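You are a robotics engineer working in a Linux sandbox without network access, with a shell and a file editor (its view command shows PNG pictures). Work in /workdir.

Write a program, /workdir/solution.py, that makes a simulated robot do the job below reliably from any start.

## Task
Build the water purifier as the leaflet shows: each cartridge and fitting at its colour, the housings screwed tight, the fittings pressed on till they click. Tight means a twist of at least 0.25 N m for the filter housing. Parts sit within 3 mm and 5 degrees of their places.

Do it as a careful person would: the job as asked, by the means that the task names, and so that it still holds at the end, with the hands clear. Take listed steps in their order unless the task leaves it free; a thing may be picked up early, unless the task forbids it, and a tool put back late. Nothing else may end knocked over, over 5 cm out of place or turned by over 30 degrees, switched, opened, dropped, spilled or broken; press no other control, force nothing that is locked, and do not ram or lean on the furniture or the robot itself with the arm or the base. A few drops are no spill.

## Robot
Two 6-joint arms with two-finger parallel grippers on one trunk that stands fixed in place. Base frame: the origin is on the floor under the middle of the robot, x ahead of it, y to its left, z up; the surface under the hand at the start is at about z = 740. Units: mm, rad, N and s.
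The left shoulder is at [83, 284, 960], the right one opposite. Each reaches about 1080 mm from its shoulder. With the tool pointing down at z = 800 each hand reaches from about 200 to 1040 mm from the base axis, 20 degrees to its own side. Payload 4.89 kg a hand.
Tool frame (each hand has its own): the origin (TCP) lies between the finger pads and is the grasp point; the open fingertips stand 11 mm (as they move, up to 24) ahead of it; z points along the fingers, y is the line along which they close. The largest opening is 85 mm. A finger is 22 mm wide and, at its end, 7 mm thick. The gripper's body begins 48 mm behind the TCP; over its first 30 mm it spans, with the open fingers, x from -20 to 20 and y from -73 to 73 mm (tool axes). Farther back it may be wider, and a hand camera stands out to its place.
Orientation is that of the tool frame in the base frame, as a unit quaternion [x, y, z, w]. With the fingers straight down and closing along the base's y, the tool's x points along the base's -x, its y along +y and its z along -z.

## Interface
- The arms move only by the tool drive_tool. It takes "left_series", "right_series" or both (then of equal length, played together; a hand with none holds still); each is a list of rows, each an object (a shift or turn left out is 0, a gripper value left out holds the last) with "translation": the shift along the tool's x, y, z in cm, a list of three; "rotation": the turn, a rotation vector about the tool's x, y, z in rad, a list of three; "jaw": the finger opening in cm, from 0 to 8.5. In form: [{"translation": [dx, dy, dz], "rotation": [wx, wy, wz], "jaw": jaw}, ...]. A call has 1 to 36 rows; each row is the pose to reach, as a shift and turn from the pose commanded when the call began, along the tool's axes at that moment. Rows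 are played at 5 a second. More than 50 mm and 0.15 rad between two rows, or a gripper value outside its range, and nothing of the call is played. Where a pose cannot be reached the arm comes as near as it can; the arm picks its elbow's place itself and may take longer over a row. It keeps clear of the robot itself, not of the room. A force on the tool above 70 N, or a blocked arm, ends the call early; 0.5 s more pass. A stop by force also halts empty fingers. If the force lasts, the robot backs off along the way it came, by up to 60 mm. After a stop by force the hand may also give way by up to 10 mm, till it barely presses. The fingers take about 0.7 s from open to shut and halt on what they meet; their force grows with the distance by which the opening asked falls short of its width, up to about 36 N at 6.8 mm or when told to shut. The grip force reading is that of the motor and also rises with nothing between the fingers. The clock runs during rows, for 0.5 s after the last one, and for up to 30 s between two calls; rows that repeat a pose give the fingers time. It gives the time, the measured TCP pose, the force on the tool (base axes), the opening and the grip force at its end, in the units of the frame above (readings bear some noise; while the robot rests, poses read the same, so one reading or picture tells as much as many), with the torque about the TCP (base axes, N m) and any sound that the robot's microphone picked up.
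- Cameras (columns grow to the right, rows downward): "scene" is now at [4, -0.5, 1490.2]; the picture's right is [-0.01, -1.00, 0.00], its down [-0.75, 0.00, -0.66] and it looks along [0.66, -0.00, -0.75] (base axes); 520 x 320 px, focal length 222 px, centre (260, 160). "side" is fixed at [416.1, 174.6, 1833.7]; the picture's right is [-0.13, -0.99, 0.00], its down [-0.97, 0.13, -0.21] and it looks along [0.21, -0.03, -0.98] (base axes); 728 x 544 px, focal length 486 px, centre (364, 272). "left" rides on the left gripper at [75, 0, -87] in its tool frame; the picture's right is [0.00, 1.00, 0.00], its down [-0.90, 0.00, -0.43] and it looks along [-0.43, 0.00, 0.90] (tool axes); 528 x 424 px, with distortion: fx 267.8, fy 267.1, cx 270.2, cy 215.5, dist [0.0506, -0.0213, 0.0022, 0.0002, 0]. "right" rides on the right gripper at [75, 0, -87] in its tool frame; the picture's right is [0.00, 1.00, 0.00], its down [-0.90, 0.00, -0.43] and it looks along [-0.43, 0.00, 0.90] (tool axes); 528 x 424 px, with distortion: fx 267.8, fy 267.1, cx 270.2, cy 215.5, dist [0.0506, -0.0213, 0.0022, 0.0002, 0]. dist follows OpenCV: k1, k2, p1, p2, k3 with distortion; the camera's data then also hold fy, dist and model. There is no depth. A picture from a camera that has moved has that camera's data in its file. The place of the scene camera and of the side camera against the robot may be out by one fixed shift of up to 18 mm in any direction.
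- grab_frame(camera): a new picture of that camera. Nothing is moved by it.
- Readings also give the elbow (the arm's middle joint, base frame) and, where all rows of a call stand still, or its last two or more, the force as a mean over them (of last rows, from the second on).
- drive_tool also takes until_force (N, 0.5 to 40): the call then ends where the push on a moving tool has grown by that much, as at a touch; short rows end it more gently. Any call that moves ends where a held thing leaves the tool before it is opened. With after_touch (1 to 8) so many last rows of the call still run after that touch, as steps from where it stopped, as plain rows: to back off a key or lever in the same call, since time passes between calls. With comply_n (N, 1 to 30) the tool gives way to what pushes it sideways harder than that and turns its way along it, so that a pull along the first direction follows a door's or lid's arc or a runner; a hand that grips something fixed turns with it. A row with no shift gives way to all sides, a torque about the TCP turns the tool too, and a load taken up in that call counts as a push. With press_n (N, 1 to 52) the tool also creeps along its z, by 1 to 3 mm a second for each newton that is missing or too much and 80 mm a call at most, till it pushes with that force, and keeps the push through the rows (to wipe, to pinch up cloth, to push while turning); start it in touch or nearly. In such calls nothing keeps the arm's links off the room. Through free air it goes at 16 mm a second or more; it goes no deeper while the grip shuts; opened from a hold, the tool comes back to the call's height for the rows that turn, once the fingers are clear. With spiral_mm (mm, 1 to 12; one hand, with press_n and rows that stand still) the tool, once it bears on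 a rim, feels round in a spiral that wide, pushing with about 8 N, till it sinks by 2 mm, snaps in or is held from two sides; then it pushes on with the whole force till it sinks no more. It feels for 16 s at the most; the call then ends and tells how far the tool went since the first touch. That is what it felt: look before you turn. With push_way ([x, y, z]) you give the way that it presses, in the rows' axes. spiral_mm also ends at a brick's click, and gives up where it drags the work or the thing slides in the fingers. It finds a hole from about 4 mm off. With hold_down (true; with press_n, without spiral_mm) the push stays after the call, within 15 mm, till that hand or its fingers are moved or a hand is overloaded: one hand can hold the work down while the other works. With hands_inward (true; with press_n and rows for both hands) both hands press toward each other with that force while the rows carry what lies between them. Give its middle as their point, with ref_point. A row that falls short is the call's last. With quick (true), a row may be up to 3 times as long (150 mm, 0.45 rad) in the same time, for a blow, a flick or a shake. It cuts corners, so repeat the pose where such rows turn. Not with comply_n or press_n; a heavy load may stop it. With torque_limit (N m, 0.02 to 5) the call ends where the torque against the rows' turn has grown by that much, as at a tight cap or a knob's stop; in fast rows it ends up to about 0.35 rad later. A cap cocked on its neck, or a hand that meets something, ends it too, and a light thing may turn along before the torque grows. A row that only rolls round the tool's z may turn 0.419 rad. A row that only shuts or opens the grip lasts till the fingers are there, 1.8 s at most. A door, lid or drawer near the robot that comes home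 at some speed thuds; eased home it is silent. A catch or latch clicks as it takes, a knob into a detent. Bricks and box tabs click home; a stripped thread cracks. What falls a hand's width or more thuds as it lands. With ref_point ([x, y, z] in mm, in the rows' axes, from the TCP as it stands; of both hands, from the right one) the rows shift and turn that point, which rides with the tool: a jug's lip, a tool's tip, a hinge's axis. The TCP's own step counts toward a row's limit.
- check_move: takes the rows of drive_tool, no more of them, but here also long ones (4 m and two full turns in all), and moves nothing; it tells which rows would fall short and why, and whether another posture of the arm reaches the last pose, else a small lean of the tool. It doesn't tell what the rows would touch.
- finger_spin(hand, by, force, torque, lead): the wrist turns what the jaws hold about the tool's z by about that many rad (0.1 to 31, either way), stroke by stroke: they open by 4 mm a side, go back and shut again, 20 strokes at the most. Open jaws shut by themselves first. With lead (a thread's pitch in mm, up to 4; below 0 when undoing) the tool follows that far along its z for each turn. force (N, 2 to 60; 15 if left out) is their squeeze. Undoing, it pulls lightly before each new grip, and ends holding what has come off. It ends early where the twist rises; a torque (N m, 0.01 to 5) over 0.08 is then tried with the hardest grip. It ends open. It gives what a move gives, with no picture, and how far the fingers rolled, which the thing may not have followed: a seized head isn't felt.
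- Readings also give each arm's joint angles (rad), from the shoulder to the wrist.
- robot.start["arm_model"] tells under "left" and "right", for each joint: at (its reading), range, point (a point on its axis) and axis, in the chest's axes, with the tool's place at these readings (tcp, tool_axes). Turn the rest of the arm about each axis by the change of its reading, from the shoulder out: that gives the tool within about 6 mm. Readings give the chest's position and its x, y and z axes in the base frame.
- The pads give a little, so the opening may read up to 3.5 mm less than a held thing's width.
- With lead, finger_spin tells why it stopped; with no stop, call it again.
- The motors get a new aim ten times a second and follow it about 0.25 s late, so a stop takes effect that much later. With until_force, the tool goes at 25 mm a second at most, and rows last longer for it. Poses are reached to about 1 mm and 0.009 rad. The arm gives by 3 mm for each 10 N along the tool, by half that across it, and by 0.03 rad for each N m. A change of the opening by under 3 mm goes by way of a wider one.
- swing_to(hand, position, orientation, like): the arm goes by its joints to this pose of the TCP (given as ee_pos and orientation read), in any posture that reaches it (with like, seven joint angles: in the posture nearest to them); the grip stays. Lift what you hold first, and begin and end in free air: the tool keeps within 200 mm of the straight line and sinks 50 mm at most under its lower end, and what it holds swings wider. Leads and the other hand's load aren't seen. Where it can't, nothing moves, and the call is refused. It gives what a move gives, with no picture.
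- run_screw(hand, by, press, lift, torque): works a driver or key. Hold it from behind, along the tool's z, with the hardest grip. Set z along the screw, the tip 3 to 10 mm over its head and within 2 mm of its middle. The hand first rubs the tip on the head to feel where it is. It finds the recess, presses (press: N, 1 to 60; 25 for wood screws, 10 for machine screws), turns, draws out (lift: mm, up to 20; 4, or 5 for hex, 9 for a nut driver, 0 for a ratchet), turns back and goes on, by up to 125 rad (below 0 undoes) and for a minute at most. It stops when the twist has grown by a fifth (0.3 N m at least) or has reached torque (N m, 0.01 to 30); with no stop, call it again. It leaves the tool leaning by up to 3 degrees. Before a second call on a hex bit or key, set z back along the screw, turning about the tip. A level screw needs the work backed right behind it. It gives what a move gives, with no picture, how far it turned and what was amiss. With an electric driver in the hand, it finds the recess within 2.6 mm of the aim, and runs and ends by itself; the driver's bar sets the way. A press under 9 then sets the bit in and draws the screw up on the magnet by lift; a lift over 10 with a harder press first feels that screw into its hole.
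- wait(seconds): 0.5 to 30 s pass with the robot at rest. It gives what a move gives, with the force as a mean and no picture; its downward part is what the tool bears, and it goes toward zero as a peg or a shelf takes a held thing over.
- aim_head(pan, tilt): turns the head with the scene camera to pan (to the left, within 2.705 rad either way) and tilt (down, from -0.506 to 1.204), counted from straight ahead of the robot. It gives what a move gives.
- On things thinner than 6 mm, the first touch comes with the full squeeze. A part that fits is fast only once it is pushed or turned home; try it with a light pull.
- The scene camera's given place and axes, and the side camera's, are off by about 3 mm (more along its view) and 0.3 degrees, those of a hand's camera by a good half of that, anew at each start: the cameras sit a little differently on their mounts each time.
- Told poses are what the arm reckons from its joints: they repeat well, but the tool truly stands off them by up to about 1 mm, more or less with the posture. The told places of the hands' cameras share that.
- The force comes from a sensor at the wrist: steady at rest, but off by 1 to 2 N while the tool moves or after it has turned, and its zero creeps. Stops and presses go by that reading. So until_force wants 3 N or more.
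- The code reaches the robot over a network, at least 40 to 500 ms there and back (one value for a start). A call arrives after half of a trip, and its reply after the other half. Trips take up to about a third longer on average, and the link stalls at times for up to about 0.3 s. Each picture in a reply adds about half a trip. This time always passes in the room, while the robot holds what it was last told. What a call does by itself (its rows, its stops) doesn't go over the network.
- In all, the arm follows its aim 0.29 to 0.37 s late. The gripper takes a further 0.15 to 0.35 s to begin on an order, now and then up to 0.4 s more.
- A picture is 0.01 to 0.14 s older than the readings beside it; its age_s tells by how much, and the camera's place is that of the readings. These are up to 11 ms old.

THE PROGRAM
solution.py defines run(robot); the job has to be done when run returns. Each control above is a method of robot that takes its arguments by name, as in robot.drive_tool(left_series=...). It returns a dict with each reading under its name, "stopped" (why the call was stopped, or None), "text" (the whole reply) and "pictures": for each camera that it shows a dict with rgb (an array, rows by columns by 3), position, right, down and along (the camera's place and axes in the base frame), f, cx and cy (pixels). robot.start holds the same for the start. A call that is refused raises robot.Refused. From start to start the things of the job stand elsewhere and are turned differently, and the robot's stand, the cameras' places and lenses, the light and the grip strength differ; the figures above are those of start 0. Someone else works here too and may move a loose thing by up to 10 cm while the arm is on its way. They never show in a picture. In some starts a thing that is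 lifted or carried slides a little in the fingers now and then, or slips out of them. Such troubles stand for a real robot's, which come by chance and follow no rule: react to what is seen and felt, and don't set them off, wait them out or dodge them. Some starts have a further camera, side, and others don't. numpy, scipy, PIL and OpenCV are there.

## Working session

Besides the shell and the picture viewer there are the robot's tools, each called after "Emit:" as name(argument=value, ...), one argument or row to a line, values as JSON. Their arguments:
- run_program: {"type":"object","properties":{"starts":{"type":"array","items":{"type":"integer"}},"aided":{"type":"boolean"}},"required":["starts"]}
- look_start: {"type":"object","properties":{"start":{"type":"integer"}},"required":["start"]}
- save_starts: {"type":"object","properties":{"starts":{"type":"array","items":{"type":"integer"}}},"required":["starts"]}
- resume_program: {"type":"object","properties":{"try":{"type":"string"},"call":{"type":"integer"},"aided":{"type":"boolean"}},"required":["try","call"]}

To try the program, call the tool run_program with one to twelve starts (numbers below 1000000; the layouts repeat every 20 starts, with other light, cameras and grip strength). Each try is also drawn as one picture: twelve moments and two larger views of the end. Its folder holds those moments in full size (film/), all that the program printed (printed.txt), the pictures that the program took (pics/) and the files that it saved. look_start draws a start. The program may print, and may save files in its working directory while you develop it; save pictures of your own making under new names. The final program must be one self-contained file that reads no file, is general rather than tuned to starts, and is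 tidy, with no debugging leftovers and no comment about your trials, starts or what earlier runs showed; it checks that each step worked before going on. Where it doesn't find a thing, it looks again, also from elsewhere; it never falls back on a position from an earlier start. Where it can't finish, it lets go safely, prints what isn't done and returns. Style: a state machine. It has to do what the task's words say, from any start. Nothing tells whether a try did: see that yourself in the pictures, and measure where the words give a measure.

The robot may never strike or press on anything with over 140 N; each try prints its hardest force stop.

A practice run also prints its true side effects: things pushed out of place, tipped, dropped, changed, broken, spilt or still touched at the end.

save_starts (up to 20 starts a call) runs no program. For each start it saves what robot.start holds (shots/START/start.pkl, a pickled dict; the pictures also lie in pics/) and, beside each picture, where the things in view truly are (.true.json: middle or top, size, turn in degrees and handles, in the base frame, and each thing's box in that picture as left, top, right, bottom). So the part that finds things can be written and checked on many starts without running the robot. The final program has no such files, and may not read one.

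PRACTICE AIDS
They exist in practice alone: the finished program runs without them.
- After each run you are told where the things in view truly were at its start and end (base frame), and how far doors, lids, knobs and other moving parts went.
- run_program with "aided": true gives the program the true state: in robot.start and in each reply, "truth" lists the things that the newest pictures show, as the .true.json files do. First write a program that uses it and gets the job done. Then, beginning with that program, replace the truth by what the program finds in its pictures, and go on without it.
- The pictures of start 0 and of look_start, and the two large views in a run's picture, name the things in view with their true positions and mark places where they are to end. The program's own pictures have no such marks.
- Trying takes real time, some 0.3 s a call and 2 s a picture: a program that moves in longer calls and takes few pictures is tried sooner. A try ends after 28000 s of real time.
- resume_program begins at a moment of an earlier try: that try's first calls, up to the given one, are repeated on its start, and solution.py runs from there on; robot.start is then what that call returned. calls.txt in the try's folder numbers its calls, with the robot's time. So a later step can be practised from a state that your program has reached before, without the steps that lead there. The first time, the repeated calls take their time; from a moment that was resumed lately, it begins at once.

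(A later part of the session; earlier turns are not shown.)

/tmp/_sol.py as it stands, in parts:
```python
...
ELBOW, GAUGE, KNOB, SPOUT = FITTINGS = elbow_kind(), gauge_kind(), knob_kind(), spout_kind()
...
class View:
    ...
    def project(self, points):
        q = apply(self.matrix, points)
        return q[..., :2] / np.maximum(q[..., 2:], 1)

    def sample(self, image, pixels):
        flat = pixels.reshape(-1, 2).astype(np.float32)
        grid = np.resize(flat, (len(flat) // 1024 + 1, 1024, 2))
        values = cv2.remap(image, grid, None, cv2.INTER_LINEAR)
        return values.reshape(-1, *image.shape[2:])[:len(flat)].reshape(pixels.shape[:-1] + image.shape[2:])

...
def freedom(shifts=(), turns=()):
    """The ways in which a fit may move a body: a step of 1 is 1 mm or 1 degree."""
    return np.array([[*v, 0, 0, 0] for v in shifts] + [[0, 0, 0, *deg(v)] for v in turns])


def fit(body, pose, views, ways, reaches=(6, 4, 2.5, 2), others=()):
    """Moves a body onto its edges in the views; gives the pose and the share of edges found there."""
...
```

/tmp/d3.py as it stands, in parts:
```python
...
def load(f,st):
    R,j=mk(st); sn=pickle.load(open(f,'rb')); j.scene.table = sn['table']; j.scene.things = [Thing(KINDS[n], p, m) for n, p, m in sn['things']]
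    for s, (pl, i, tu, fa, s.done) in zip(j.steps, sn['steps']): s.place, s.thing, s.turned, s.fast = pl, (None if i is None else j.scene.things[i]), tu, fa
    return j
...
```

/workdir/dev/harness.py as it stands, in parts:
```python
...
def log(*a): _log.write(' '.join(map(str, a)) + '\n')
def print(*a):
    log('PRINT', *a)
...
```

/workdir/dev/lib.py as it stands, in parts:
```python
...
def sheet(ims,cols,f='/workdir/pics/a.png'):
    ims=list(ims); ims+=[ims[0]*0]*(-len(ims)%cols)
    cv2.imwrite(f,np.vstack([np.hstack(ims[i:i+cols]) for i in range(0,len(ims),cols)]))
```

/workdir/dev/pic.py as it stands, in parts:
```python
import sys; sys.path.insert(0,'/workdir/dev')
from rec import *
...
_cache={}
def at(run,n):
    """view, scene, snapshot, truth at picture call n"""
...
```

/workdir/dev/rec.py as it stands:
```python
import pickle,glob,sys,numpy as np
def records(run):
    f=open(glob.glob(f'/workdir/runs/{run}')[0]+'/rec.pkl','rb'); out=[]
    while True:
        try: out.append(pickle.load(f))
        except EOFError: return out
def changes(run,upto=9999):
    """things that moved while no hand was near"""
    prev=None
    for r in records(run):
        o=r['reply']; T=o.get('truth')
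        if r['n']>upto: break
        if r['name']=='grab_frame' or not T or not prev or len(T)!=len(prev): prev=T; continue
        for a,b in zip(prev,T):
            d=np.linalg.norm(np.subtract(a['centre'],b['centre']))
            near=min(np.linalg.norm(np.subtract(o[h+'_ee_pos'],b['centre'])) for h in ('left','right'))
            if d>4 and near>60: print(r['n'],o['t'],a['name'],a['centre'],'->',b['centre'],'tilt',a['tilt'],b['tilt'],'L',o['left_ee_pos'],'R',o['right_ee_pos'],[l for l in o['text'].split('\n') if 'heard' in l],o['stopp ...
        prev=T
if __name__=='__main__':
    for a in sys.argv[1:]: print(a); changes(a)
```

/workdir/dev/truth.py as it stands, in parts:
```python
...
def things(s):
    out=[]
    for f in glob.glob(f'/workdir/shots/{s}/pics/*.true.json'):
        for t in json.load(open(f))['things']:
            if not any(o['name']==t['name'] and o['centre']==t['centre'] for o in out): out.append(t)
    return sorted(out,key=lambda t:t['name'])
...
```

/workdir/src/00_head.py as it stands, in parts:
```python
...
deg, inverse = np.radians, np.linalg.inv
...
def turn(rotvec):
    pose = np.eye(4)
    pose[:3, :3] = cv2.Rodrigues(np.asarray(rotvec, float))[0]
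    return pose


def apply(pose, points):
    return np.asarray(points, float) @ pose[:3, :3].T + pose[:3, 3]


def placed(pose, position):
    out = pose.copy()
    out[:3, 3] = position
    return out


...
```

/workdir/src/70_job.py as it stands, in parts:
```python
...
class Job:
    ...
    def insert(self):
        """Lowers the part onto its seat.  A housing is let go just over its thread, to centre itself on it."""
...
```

```bash
cd /workdir && sed -n 420,535p runs/019_start44/log.txt | cut -c1-230
```

```text
CHOOSE [top bung] call 141
    plan left top bung at [559.9 461.8 754.2] cost 5.8 w23.5 lean 0/0 mount [630.8  65.  864. ] cpu 0.4
AIM [top bung] call 141
  142 t260 l 10  p[604.6 462.1 919.9] r-1.90 F[ 3.   0.4 -2.1] Tz-0.02 w35.3 g0  
  143 pic left
      fit top bung v1 w2 d[ 0.4 -0.2  0. ] r[0. 0. 0.] q0.92
      fit top bung v1 w2 d[-0. -0.  0.] r[0. 0. 0.] q0.92
      fit top bung v1 w2 d[-0.  0.  0.] r[0. 0. 0.] q0.92
  144 t262 l 4  p[559.9 462.1 810.6] r-1.92 F[ 2.9 -0.1 -2.1] Tz0.02 w35.3 g0  
  145 pic left
      fit top bung v2 w2 d[-0. -0.  0.] r[0. 0. 0.] q0.46
      fit top bung v2 w2 d[ 0. -0.  0.] r[0. 0. 0.] q0.46
      fit top bung v2 w5 d[-0.3 -0.8 -0.4] r[-6.8  2.9  0. ] q0.48
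      fit top bung v1 w2 d[0. 0. 0.] r[0. 0. 0.] q0.00
    => ERR[-30.7  64.6  -0.8] tilt 0/38 | base 
FIND [top bung] call 145
  146 t266 l 16  p[ 607.1  380.4 1020. ] r-0.17 F[-1.2 -0.7 -0.9] Tz-0.02 w35.3 g0  
  147 pic left
  148 t268 l 3  p[ 560.2  380.  1020.2] r-0.19 F[-0.8  0.  -0.8] Tz0.0 w35.3 g0  
  149 pic left
      fit ? v2 w3 d[ 0.  -0.5  0. ] r[ 0.   0.  -0.1] q0.89
      fit ? v2 w3 d[ 0. -0.  0.] r[ 0.  0. -0.] q0.89
      fit top bung v2 w2 d[ 0.1 -0.3  0. ] r[0. 0. 0.] q0.00
      fit top bung v2 w2 d[ 0.  -0.1  0. ] r[0. 0. 0.] q0.00
      fit top bung v2 w5 d[ 0.  -0.1 -0. ] r[0. 0. 0.] q0.00
      fit top bung v1 w2 d[ 0.1 -0.1  0. ] r[0. 0. 0.] q0.00
    => ERR[-35.7  76.6   0.2] tilt 0/56 | base 
CHOOSE [top bung] call 149
    plan left top bung at [595.5 382.9 754.2] cost 6.8 w23.5 lean 10/10 mount [630.8  64.2 864. ] cpu 0.6
AIM [top bung] call 149
  150 t272 l 7  p[633.5 408.7 919.8] r-0.93 F[ 0.7 -0.8 -0.8] Tz0.0 w35.3 g0  
  151 pic left
      fit top bung v1 w2 d[1.3 2.6 0. ] r[0. 0. 0.] q0.62
      fit top bung v1 w2 d[0. 0. 0.] r[0. 0. 0.] q0.62
      fit top bung v1 w2 d[-0.  0.  0.] r[0. 0. 0.] q0.62
  152 t274 l 4  p[603.2 378.9 812.1] r-0.89 F[ 0.3 -0.6 -1.2] Tz0.0 w35.3 g0  
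  153 pic left
      fit top bung v2 w2 d[-0.8 -0.4  0. ] r[0. 0. 0.] q0.50
      fit top bung v2 w2 d[-0.  0.  0.] r[0. 0. 0.] q0.50
      fit top bung v2 w5 d[ 0.6 -1.1 -6.8] r[3.  2.2 0. ] q0.59
      fit top bung v1 w2 d[-0.2 -0.1  0. ] r[0. 0. 0.] q0.45
    => ERR[0.1 0.1 0.2] tilt 0/56 | base 
GRASP [top bung] call 153
  154 t278 l 14 {'until_force': 6} p[599.3 382.6 781.6] r-0.90 F[-0.6 -0.4  0. ] Tz-0.02 w35.3 g0  
  155 t280 l 1 jaw0  p[599.2 382.6 781.6] r-0.90 F[-0.5  0.   0.4] Tz-0.02 w23.8 g43  
  156 t281 l 4  p[598.2 382.4 816.9] r-0.90 F[ 0.1 -1.3 -0.6] Tz-0.05 w23.8 g43  
    => ERR[-0.3 -2.2  0. ] tilt 0/56 | base 
CARRY [top bung] call 156
  157 t284 l 9  p[632.8  60.7 943.3] r-0.97 F[ 1.1  0.7 -1.3] Tz0.0 w23.8 g43  
  158 pic left
      fit ? v1 w3 d[-0.2  0.4  0. ] r[0.  0.  0.1] q0.86
      fit ? v1 w3 d[-0.  0.  0.] r[ 0.  0. -0.] q0.86
    => ERR[-0.8 -1.6 -0.6] tilt 0/56 | base ERR[0.6 0.7 1.5] tilt 0/0 yaw -19.8/-20.0
ALIGN [top bung] call 158
  159 t286 l 2  p[631.9  61.6 923.8] r-0.97 F[ 1.3 -0.1 -1.1] Tz0.02 w23.8 g43  
  160 pic left
      fit ? v1 w3 d[-0.3  0.2  0. ] r[ 0.   0.  -0.1] q0.85
      fit ? v1 w3 d[ 0. -0.  0.] r[0. 0. 0.] q0.85
      fit top bung v2 w1 d[-0.3  1.5  0.3] r[-0. -0. -0.] q0.28
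      fit top bung v2 w1 d[-0.  0.  0.] r[-0. -0. -0.] q0.28
      fit top bung v2 w3 d[  0.6  -3.5 -15.3] r[10.8  2.  -0. ] q0.42
    => ERR[-1.7 -0.9 -0.1] tilt 0/56 | base ERR[0.3 0.9 1.5] tilt 0/0 yaw -19.8/-20.0
INSERT [top bung] call 160
  161 t289 l 12 {'until_force': 6} p[631.   61.3 911.1] r-0.98 F[-0.1  0.2  0.9] Tz0.0 w23.8 g42 STOP touch 
  162 t306 l 6 {'press_n': 10, 'spiral_mm': 4} p[630.6  61.5 920.1] r-0.97 F[ 0.3 -2.1  8.4] Tz-0.02 w0.0 g33  the left: [-0.6, 0.5, 9.7]
PRINT insert: the top bung has slipped
RECOVER [top bung] call 162
    => ERR[   1.    -3.1 -100.8] tilt 0/58 | base 
FIND [top bung] call 162
  163 t308 l 11  p[636.7  72.6 930.9] r-0.80 F[-0.8 -0.2 -0.3] Tz-0.03 w0.0 g31 STOP the held thing left the tool 
PRINT find: stopped in row 4 (left hand): the held thing left the tool; the commanded pose is now the measured one
RECOVER [top bung] call 163
  164 t309 l 1 jaw36  p[636.2  72.4 930.4] r-0.81 F[-0.9 -0.3  0.4] Tz-0.03 w36.0 g0  
    => ERR[   0.    -0.1 -100.8] tilt 0/64 | base 
FIND [top bung] call 164
  165 t312 l 10  p[ 674.9  135.1 1019.8] r0.24 F[-2.9 -1.   1.6] Tz-0.02 w36.0 g0  
  166 pic left
  167 t314 l 5  p[ 629.1   -5.4 1019.6] r0.45 F[-3.3 -0.9  1.9] Tz0.0 w36.0 g0  
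  168 pic left
      fit ? v2 w3 d[-0.2 -0.3  0. ] r[0.  0.  0.1] q0.82
      fit ? v2 w3 d[-0.  0.  0.] r[0. 0. 0.] q0.82
      fit top bung v2 w2 d[-1.3 -0.2  0. ] r[ 0.  0. -0.] q0.65
      fit top bung v2 w2 d[ 0. -0.  0.] r[ 0.  0. -0.] q0.65
      fit top bung v2 w5 d[-0.9 -0.5  1.1] r[-4.7  7.1 -0. ] q0.73
    => ERR[-1.2 -0.5 -8.8] tilt 0/64 | base 
CHOOSE [top bung] call 168
    => ERR[-1.2 -0.5 -8.8] tilt 0/64 | base 
INSPECT [top bung] call 168
  169 t317 l 5  p[ 585.7  135.6 1020.1] r0.26 F[-3.  -0.9  1.6] Tz0.0 w36.0 g0  
  170 pic left
  171 t319 l 5  p[ 540.6   -4.7 1019.6] r0.52 F[-3.2 -0.3  2.6] Tz-0.02 w36.0 g0  
  172 pic left
      fit ? v2 w3 d[ 0.4 -0.   0. ] r[0. 0. 0.] q0.89
      fit ? v2 w3 d[ 0. -0.  0.] r[0. 0. 0.] q0.89
      fit sealing ring v2 w2 d[0.1 0.2 0. ] r[ 0.  0. -0.] q0.91
      fit sealing ring v2 w2 d[-0. -0.  0.] r[ 0.  0. -0.] q0.91
      fit sealing ring v2 w2 d[ 0.3 -0.4  0. ] r[ 0.  0. -0.] q0.93
      fit sealing ring v2 w2 d[-0.  0.  0.] r[ 0.  0. -0.] q0.93
      fit sealing ring v2 w2 d[-0.7  0.   0. ] r[ 0.  0. -0.] q0.94
      fit sealing ring v2 w2 d[-0. -0.  0.] r[ 0.  0. -0.] q0.94
      fit sediment cartridge v2 w2 d[ 0.5 -0.5  0. ] r[ 0.  0. -0.] q0.84
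      fit sediment cartridge v2 w2 d[ 0. -0.  0.] r[ 0.  0. -0.] q0.84
      fit sediment cartridge v2 w5 d[ 0.  -0.1  0.5] r[-0.1 -0.1  0. ] q0.84
      fit carbon cartridge v2 w2 d[-0.8  0.1  0. ] r[ 0.  0. -0.] q0.87
      fit carbon cartridge v2 w2 d[ 0. -0.  0.] r[ 0.  0. -0.] q0.87
      fit membrane cartridge v2 w2 d[-1.4 -0.5  0. ] r[ 0.  0. -0.] q0.91
      fit membrane cartridge v2 w2 d[ 0. -0.  0.] r[ 0.  0. -0.] q0.91
      fit top bung v2 w2 d[0.2 0.5 0. ] r[ 0.  0. -0.] q0.94
      fit top bung v2 w2 d[-0.  0.  0.] r[ 0.  0. -0.] q0.95
      fit top bung v2 w2 d[ 0.4 -0.2  0. ] r[ 0.  0. -0.] q0.96
    => ERR[-1.2 -0.5 -8.8] tilt 0/64 | base 
CHOOSE [top bung] call 172
PRINT done: top bung
    => ERR[-1.2 -0.5 -8.8] tilt 0/64 | base 
CHOOSE [filter housing] call 172
    plan left filter housing at [523.8 297.  801.6] cost 0.0 w58 lean 0/0 mount [471.2 122.5 783.3] cpu 0.5
```

```bash
cd /workdir && OMP_NUM_THREADS=1 python dev/pic.py 019_start44 151 153 160 166 && python dev/rec.py '019_start44' '019_start43' '019_start45' 019_start47 019_start49 019_start50 019_start51 019_start52 019_start55 019_start56 019_start57 019_start60 | cut -c1-250
```

```text
019_start44
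144 261.9 top bung [560.0, 462.0, 754.0] -> [587.0, 405.0, 755.0] tilt 0 55 L [559.9, 462.1, 810.6] R [378.1, -499.1, 1251.6] [] None
146 266.2 top bung [591.0, 397.0, 755.0] -> [596.0, 385.0, 754.0] tilt 38 56 L [607.1, 380.4, 1020.0] R [378.2, -499.1, 1251.6] [] None
019_start43
47 98.3 filter housing [670.0, 147.0, 801.0] -> [736.0, 131.0, 801.0] tilt 0 0 L [379.8, 327.2, 1252.0] R [541.3, 288.6, 920.9] [] None
019_start45
160 287.5 filter housing [659.0, 193.0, 801.0] -> [689.0, 240.0, 802.0] tilt 0 0 L [378.2, 330.2, 1249.0] R [659.1, 193.0, 901.4] [] None
019_start47
252 573.2 filter housing [855.0, 138.0, 797.0] -> [909.0, 147.0, 797.0] tilt 0 0 L [854.4, 136.7, 897.0] R [379.4, -500.3, 1249.4] [] None
019_start49
019_start50
019_start51
019_start52
39 81.8 sealing ring [625.0, 151.0, 788.0] -> [734.0, 30.0, 773.0] tilt 0 0 L [378.7, 333.7, 1248.5] R [756.8, 8.0, 868.6] [] stopped in row 10 (right hand): the held thing left the tool; the commanded pose is now the measured one
206 383.8 top bung [629.0, 3.0, 750.0] -> [594.0, -51.0, 750.0] tilt 0 0 L [379.8, 330.1, 1248.9] R [629.0, 2.5, 806.7] [] None
208 386.6 top bung [582.0, -69.0, 750.0] -> [577.0, -76.0, 750.0] tilt 0 0 L [379.8, 330.2, 1248.9] R [674.4, 73.1, 1020.3] [] None
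019_start55
019_start56
019_start57
203 410.8 filter housing [582.0, 179.0, 802.0] -> [586.0, 182.0, 801.0] tilt 0 0 L [380.3, 329.7, 1249.7] R [582.8, 177.9, 886.0] [] stopped in row 4 (right hand): the held thing left the tool; the commanded pose is now the measured one
019_start60
```

View /workdir/pics/a.png

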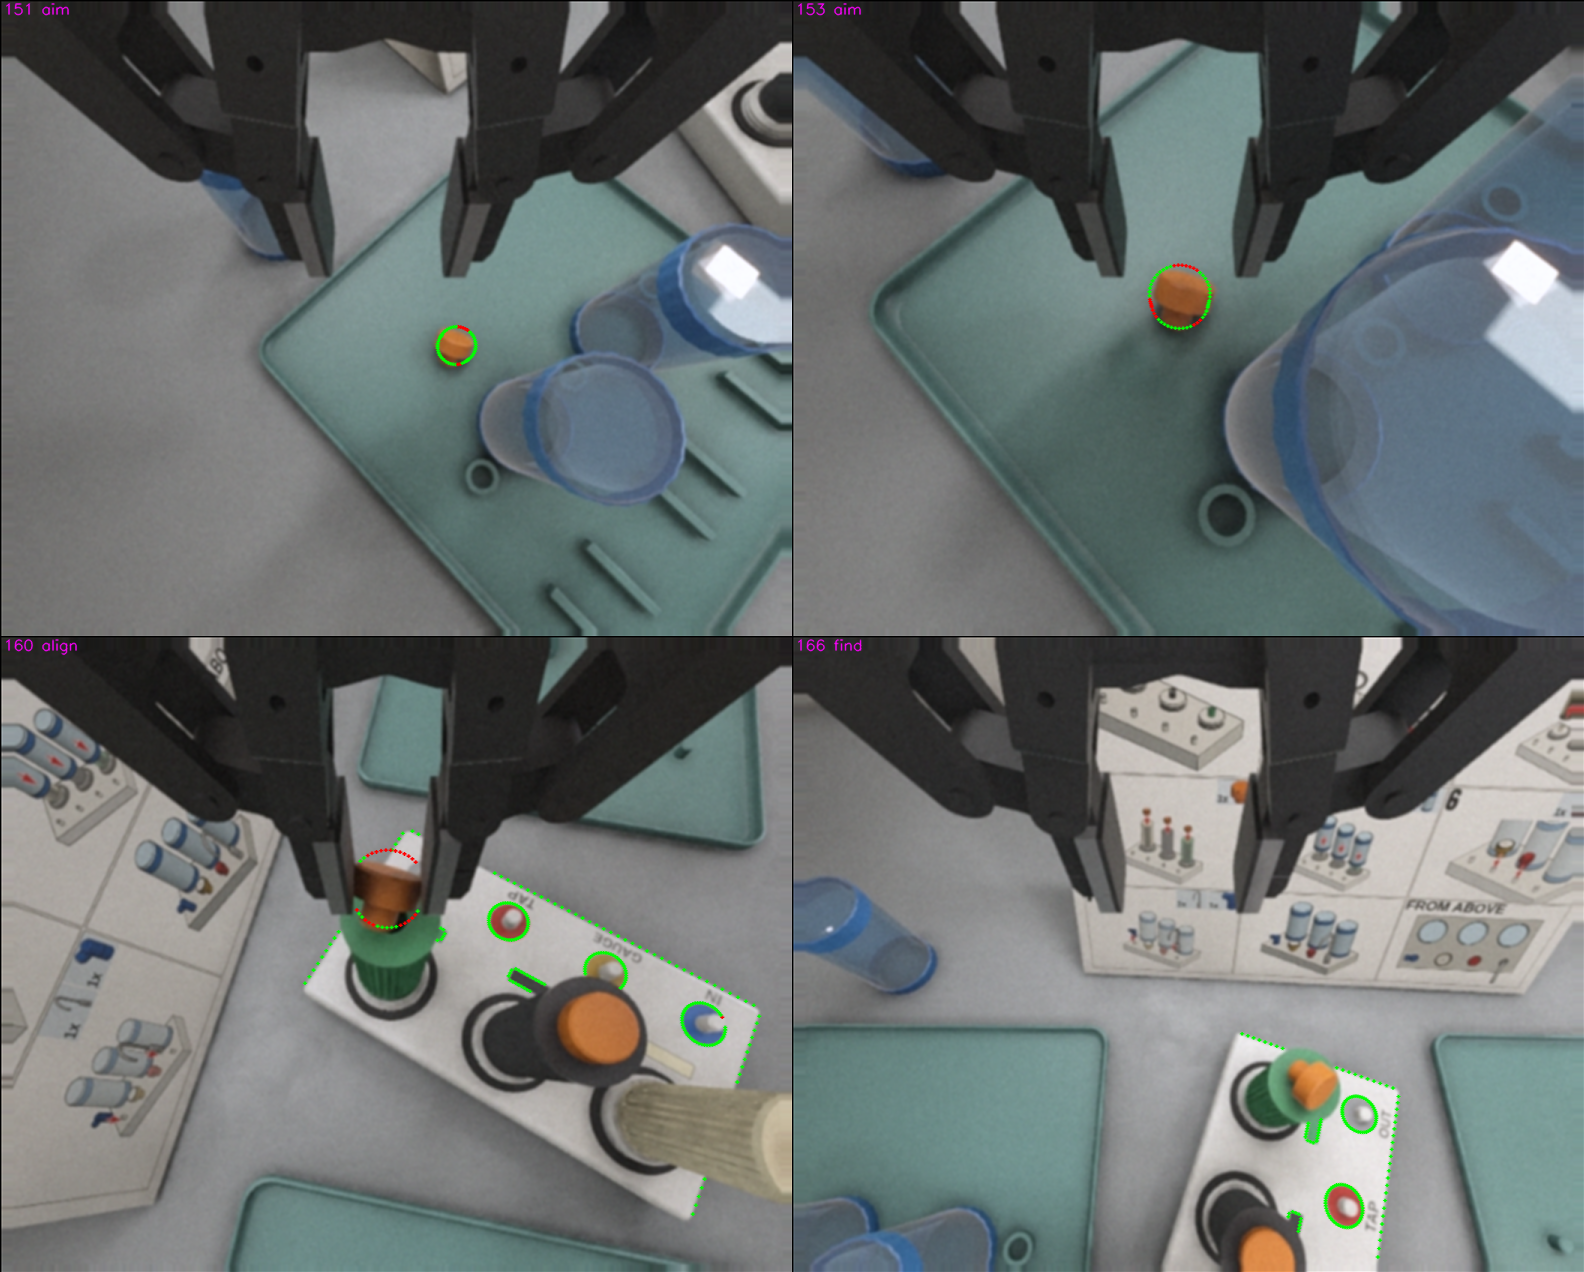

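```bash
cd /workdir && cat > dev/qs.py <<'E'
import re,glob,sys,collections,numpy as np
D=collections.defaultdict(list)
for f in sorted(sum((glob.glob(f'/workdir/runs/{a}*/log.txt') for a in sys.argv[1:]),[])):
    blocks=re.split(r'\n(?=[A-Z_]+ \[)',open(f).read())
    for b in blocks:
        m=re.match(r'([A-Z_]+) \[(.*?)\] call (\d+)',b)
        if not m or m[1] not in('AIM','ALIGN','VERIFY'): continue
        for i,part in enumerate(b.split(' pic ')[1:]):
            fits=re.findall(r'      fit (\w[\w ]*?) v(\d) w(\d) .* q([\d.]+)',part)
            if not fits: continue
            nv=fits[0][1]; w=fits[0][2]
            q=max(float(x[3]) for x in fits if x[1]==nv and x[2]==w)
            D[fits[0][0],m[1]+str(i)].append((q,f.split('/')[-2][2:].replace('_start','/')+':'+m[3]))
for k in sorted(D):
    v=sorted(D[k]); print(k,len(v),'med %.2f'%np.median([q for q,_ in v]),' '.join(f'{q:.2f}({n})' for q,n in v[:5] ), ' '.join(f'{q:.2f}' for q,n in v[5:9] ))
E
python dev/qs.py 017 018 019
```

```text
('carbon cartridge', 'AIM0') 24 med 0.92 0.79(9/47:76) 0.82(9/52:124) 0.83(9/49:81) 0.84(8/31:80) 0.84(9/51:81) 0.88 0.89 0.89 0.90
('carbon cartridge', 'AIM1') 24 med 0.90 0.79(9/52:124) 0.83(9/47:76) 0.85(9/49:81) 0.86(8/31:80) 0.87(7/34:81) 0.87 0.88 0.88 0.88
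('carbon cartridge', 'ALIGN0') 24 med 0.86 0.74(8/28:85) 0.74(9/49:90) 0.75(8/33:87) 0.77(8/34:89) 0.78(9/56:84) 0.81 0.82 0.82 0.83
('carbon cartridge', 'VERIFY0') 24 med 0.91 0.83(9/50:93) 0.86(8/26:90) 0.87(9/43:91) 0.88(8/21:92) 0.88(9/57:91) 0.89 0.89 0.89 0.89
('filter housing', 'AIM0') 71 med 0.66 0.02(8/31:203) 0.04(9/43:156) 0.54(9/52:226) 0.55(8/31:158) 0.58(8/34:187) 0.59 0.59 0.60 0.61
('filter housing', 'AIM1') 69 med 0.64 0.33(9/45:156) 0.34(9/47:249) 0.55(8/31:158) 0.55(9/52:226) 0.58(8/34:284) 0.59 0.59 0.59 0.59
('filter housing', 'ALIGN0') 66 med 0.59 0.31(9/52:280) 0.33(9/50:210) 0.40(9/55:248) 0.43(9/55:207) 0.44(8/34:197) 0.44 0.45 0.47 0.48
('filter housing', 'VERIFY0') 131 med 0.65 0.38(9/44:267) 0.54(8/34:283) 0.57(8/27:356) 0.57(8/34:236) 0.58(8/27:276) 0.58 0.58 0.58 0.58
('inlet elbow', 'AIM0') 21 med 0.85 0.81(8/31:359) 0.81(9/51:336) 0.81(9/55:331) 0.81(9/57:384) 0.81(9/60:333) 0.83 0.83 0.84 0.85
('inlet elbow', 'AIM1') 21 med 0.85 0.69(9/55:331) 0.79(9/50:334) 0.81(8/21:340) 0.82(8/27:507) 0.82(8/33:332) 0.83 0.83 0.83 0.84
('inlet elbow', 'ALIGN0') 21 med 0.71 0.61(9/49:338) 0.62(9/52:418) 0.62(9/57:396) 0.63(9/60:343) 0.64(9/43:350) 0.66 0.66 0.68 0.68
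('inlet elbow', 'VERIFY0') 21 med 0.57 0.42(9/49:344) 0.52(8/33:348) 0.54(9/47:370) 0.54(9/55:346) 0.54(9/60:349) 0.56 0.56 0.56 0.56
('membrane cartridge', 'AIM0') 24 med 0.94 0.92(8/21:93) 0.92(9/43:92) 0.92(9/45:95) 0.93(7/39:108) 0.93(8/34:95) 0.93 0.93 0.93 0.93
('membrane cartridge', 'AIM1') 24 med 0.93 0.89(8/26:91) 0.91(7/34:96) 0.91(7/39:108) 0.91(8/33:93) 0.91(9/43:92) 0.91 0.91 0.91 0.92
('membrane cartridge', 'ALIGN0') 24 med 0.86 0.35(9/44:102) 0.76(7/34:105) 0.77(9/56:99) 0.80(9/49:105) 0.81(7/22:101) 0.81 0.82 0.83 0.83
('membrane cartridge', 'VERIFY0') 24 med 0.94 0.89(8/28:105) 0.92(7/27:106) 0.93(8/27:105) 0.93(8/33:107) 0.93(9/47:105) 0.93 0.93 0.93 0.94
('pressure gauge', 'AIM0') 25 med 0.82 0.68(8/31:315) 0.69(9/51:302) 0.77(9/45:327) 0.78(9/45:309) 0.79(7/39:354) 0.80 0.81 0.81 0.81
('pressure gauge', 'AIM1') 23 med 0.83 0.67(9/45:327) 0.72(8/31:315) 0.73(9/45:309) 0.75(9/51:302) 0.75(9/56:298) 0.77 0.79 0.79 0.80
('pressure gauge', 'ALIGN0') 22 med 0.83 0.54(9/45:320) 0.62(9/60:310) 0.70(8/21:317) 0.74(9/57:324) 0.77(9/55:307) 0.78 0.79 0.80 0.82
('pressure gauge', 'VERIFY0') 21 med 0.84 0.53(9/60:315) 0.54(8/21:322) 0.54(9/52:390) 0.55(8/34:357) 0.56(9/57:329) 0.61 0.63 0.73 0.81
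('sealing ring', 'AIM0') 75 med 0.76 0.12(9/52:50) 0.64(7/34:12) 0.65(8/31:12) 0.65(9/51:12) 0.65(9/56:12) 0.66 0.69 0.69 0.70
('sealing ring', 'AIM1') 74 med 0.76 0.59(9/51:12) 0.64(8/31:12) 0.65(8/26:45) 0.66(7/34:12) 0.66(8/34:30) 0.66 0.67 0.68 0.68
('sealing ring', 'ALIGN0') 74 med 0.80 0.05(9/52:41) 0.54(9/44:38) 0.60(9/52:85) 0.64(9/52:23) 0.66(9/43:40) 0.66 0.69 0.69 0.70
('sealing ring', 'VERIFY0') 72 med 0.82 0.72(9/47:29) 0.75(8/21:29) 0.75(8/31:29) 0.75(8/31:45) 0.75(8/33:61) 0.75 0.75 0.76 0.76
('sediment cartridge', 'AIM0') 24 med 0.93 0.73(7/34:64) 0.83(8/21:61) 0.85(9/60:60) 0.87(9/52:108) 0.88(9/45:63) 0.90 0.91 0.92 0.92
('sediment cartridge', 'AIM1') 24 med 0.92 0.81(7/34:64) 0.83(8/21:61) 0.83(9/60:60) 0.87(8/27:60) 0.87(9/50:63) 0.88 0.88 0.89 0.89
('sediment cartridge', 'ALIGN0') 24 med 0.88 0.65(9/52:118) 0.73(7/39:87) 0.80(9/43:71) 0.81(8/26:70) 0.83(9/60:71) 0.84 0.84 0.86 0.86
('sediment cartridge', 'VERIFY0') 24 med 0.93 0.78(7/39:92) 0.81(9/43:76) 0.88(7/27:76) 0.88(9/60:76) 0.89(9/50:78) 0.90 0.91 0.91 0.92
('spout', 'AIM0') 22 med 0.56 0.44(9/57:366) 0.50(8/27:490) 0.50(8/33:315) 0.50(9/47:338) 0.51(9/56:315) 0.52 0.52 0.53 0.56
('spout', 'AIM1') 22 med 0.60 0.48(8/27:490) 0.48(9/47:338) 0.53(8/33:315) 0.56(9/56:315) 0.58(8/28:332) 0.58 0.58 0.58 0.58
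('spout', 'ALIGN0') 26 med 0.56 0.36(9/57:348) 0.37(9/57:340) 0.37(9/57:356) 0.40(8/21:334) 0.41(9/60:326) 0.47 0.51 0.52 0.52
('spout', 'VERIFY0') 21 med 0.57 0.44(8/26:329) 0.48(9/49:327) 0.50(8/28:348) 0.50(8/34:374) 0.51(8/21:339) 0.52 0.53 0.54 0.55
('tap knob', 'AIM0') 22 med 0.89 0.81(9/55:280) 0.83(9/52:358) 0.83(9/60:280) 0.86(8/26:280) 0.86(9/50:283) 0.87 0.87 0.87 0.88
('tap knob', 'AIM1') 22 med 0.85 0.66(8/34:323) 0.81(8/21:276) 0.83(9/50:283) 0.83(9/55:280) 0.83(9/56:282) 0.83 0.84 0.84 0.84
('tap knob', 'ALIGN0') 22 med 0.65 0.43(8/21:286) 0.53(8/34:333) 0.55(9/50:293) 0.59(8/21:300) 0.61(8/28:309) 0.61 0.61 0.63 0.63
('tap knob', 'VERIFY0') 21 med 0.58 0.51(9/50:299) 0.53(9/49:294) 0.54(8/28:315) 0.55(8/34:339) 0.55(9/45:308) 0.55 0.56 0.57 0.57
('top bung', 'AIM0') 84 med 0.94 0.62(9/44:149) 0.75(8/34:143) 0.79(8/28:153) 0.80(7/34:111) 0.80(8/34:110) 0.81 0.85 0.86 0.87
('top bung', 'AIM1') 83 med 0.89 0.46(9/44:141) 0.48(7/27:139) 0.48(7/39:170) 0.48(9/52:202) 0.50(9/44:149) 0.61 0.76 0.76 0.77
('top bung', 'ALIGN0') 79 med 0.83 0.28(9/44:158) 0.66(8/34:152) 0.71(8/34:167) 0.75(8/34:120) 0.76(8/27:117) 0.76 0.76 0.77 0.77
('top bung', 'VERIFY0') 69 med 0.95 0.85(8/31:157) 0.89(9/51:157) 0.89(9/60:122) 0.90(8/21:123) 0.91(7/27:138) 0.91 0.92 0.92 0.93
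```

```bash
cd /workdir && awk '/CHOOSE \[pressure gauge\]/{f=1} /CHOOSE \[spout\]/{f=0} f' runs/019_start45/log.txt | grep -v "fit ?" | cut -c1-200 | tail -48
```

```text
CHOOSE [pressure gauge] call 327
    plan right pressure gauge at [ 796.6 -487.2  755.1] cost 0.3 w34 lean 0/0 mount [531.3 -83.  772. ] cpu 0.3
AIM [pressure gauge] call 327
  328 t657 r 8  p[ 760.2 -460.9  919.9] r-1.19 F[ 1.2 -1.3  1.1] Tz0.02 w46.0 g0  
  329 pic right
      fit pressure gauge v1 w2 d[-0.2 -0.4  0. ] r[-0.  0. -0.] q0.77
      fit pressure gauge v1 w2 d[-0.  0.  0.] r[-0.  0. -0.] q0.77
      fit pressure gauge v1 w2 d[ 0. -0.  0.] r[-0.  0. -0.] q0.77
      fit pressure gauge v1 w2 d[0. 0. 0.] r[-0.  0. -0.] q0.77
  330 t659 r 4  p[ 795.9 -487.8  815.4] r-1.22 F[ 1.5 -0.9  1.1] Tz0.01 w46.0 g0  
  331 pic right
      fit pressure gauge v2 w2 d[-0.8 -0.3  0. ] r[-0.  0. -0.] q0.67
      fit pressure gauge v2 w2 d[-0.  0.  0.] r[-0.  0. -0.] q0.66
      fit pressure gauge v2 w5 d[ 0.2 -0.2  1.4] r[ 2.2 -4.4 -0. ] q0.71
      fit pressure gauge v1 w2 d[-0.3 -0.1  0. ] r[-0.  0. -0.] q0.65
      fit pressure gauge v1 w2 d[0.8 0.3 0. ] r[-0.  0. -0.] q0.77
      fit pressure gauge v1 w2 d[-0.3 -0.1  0. ] r[-0.  0. -0.] q0.66
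    => ERR[0.6 0.1 1.1] tilt 0/0 yaw -51.4/-57.0 | base 
GRASP [pressure gauge] call 331
  332 t663 r 16 {'until_force': 6} p[ 795.9 -488.2  779. ] r-1.21 F[ 0.6 -0.4  0.1] Tz0.04 w46.0 g0  
  333 t665 r 1 jaw0  p[ 795.9 -488.1  778.9] r-1.21 F[ 0.3 -0.6  0.4] Tz0.03 w34.8 g36  
  334 t667 r 4  p[ 795.8 -488.2  813.9] r-1.21 F[ 0.2 -0.6 -0.4] Tz-0.01 w34.8 g37  
    => ERR[-0.2 -0.  -0.1] tilt 0/0 yaw -51.8/-57.0 | base 
CARRY [pressure gauge] call 334
  335 t670 r 12  p[530.1 -83.9 948.1] r-1.46 F[ 0.9 -0.2  1. ] Tz0.03 w34.8 g37  
  336 pic right
    => ERR[0.1 0.2 0.1] tilt 0/0 yaw 0.6/-5.0 | base ERR[1.  1.  1.5] tilt 0/0 yaw 0.3/0.0
ALIGN [pressure gauge] call 336
  337 t672 r 4  p[531.9 -83.3 836.9] r-1.45 F[ 1.1 -0.3  1.3] Tz0.03 w34.8 g36  
  338 pic right
      fit pressure gauge v2 w1 d[ 0.1 -0.2  0. ] r[-0. -0.  0.] q0.84
      fit pressure gauge v2 w1 d[ 0. -0.  0.] r[-0. -0.  0.] q0.84
      fit pressure gauge v2 w3 d[-0.1  0.4 -0.7] r[-0.6 -0.2 -0. ] q0.88
    => ERR[0.1 0.5 0.9] tilt 0/0 yaw 0.1/-5.0 | base ERR[0.7 1.3 1.5] tilt 0/0 yaw 0.3/0.0
INSERT [pressure gauge] call 338
  339 t677 r 14 {'until_force': 6} p[531.6 -83.4 811.1] r-1.46 F[-0.3 -0.5 -1.8] Tz0.01 w34.8 g37 STOP touch heard: snap
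    => ERR[0.6 0.4 0.1] tilt 0/0 yaw 0.5/-5.0 | base 
PRESS [pressure gauge] call 339
  340 t678 r 1 jaw46  p[531.7 -83.3 811.6] r-1.46 F[0.2 0.1 0.1] Tz0.01 w46.4 g0  
  341 t680 r 4  p[531.7 -83.4 847.8] r-1.46 F[-0.4  0.5 -0.1] Tz0.0 w46.4 g0  
    => ERR[0.6 0.4 0.1] tilt 0/0 yaw 0.5/-5.0 | base 
VERIFY [pressure gauge] call 341
  342 pic right
      fit pressure gauge v1 w2 d[ 0.2 -0.1  0. ] r[ 0.  0. -0.] q0.84
      fit pressure gauge v1 w2 d[0. 0. 0.] r[ 0.  0. -0.] q0.84
      fit pressure gauge v1 w5 d[-0.1  0.  -0.2] r[-0.5  0.2 -0. ] q0.84
PRINT done: pressure gauge
    => ERR[ 0.7  0.4 -0.1] tilt 0/0 yaw 0.3/-5.0 | base ERR[0.6 0.9 1.5] tilt 0/0 yaw 0.3/0.0
```

```bash
cd /workdir && cat > /tmp/d6.py <<'E'
import sys; sys.path.insert(0,'/workdir/dev')
from pic import *
import pic
D=[]
for run in sorted(os.path.basename(p) for p in glob.glob('/workdir/runs/01[789]_*')):
    for r in records(run):
        if 'picture' not in r: continue
        sn=r['snap']
        if not (sn['target'] is not None and sn['things'][sn['target']][0]=='pressure gauge'): continue
        v,S,sn,T=at(run,r['n'])
        tt=[x for x in (r['reply'].get('truth') or []) if x['name']=='pressure gauge']
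        if not tt or tt[0]['tilt']>3: continue
        v.hue=v.saturation=v.light=None
        D.append((run[-2:],r['n'],sn['state'],v,S.things[sn['target']].pose,tt[0]))
    pic._cache.clear()
pickle.dump(D,open('/tmp/gauges.pkl','wb'))
E
OMP_NUM_THREADS=1 python /tmp/d6.py; cat > /tmp/d7.py <<'E'
import sys; sys.path.insert(0,'/workdir/dev')
from lib import *
D=pickle.load(open('/tmp/gauges.pkl','rb')); ims=[]
for st,n,state,v,P,tt in D:
    if st not in('45','51','31'): continue
    P=fit(GAUGE.body,P,[v],freedom([X,Y]),(5,3,2))[0]
    Q=placed(turn(deg(tt['yaw']-135)*Z),P[:3,3])
    g=np.mgrid[-20:20:.16,-20:20:.16]; pts=np.dstack([g[1],-g[0],0*g[0]+29.7])
    im=np.clip(v.sample(v.rgb,v.project(apply(Q,pts)))[...,::-1]*130,0,255).astype(np.uint8).copy()
    im[125,::4]=0; im[::4,125]=0
    cv2.putText(im,f'{st} {n} {state}',(3,14),0,.5,(255,0,255),1,cv2.LINE_AA); ims.append(im)
sheet(ims,5)
E
OMP_NUM_THREADS=1 python /tmp/d7.py
```

```text
(no output)
```

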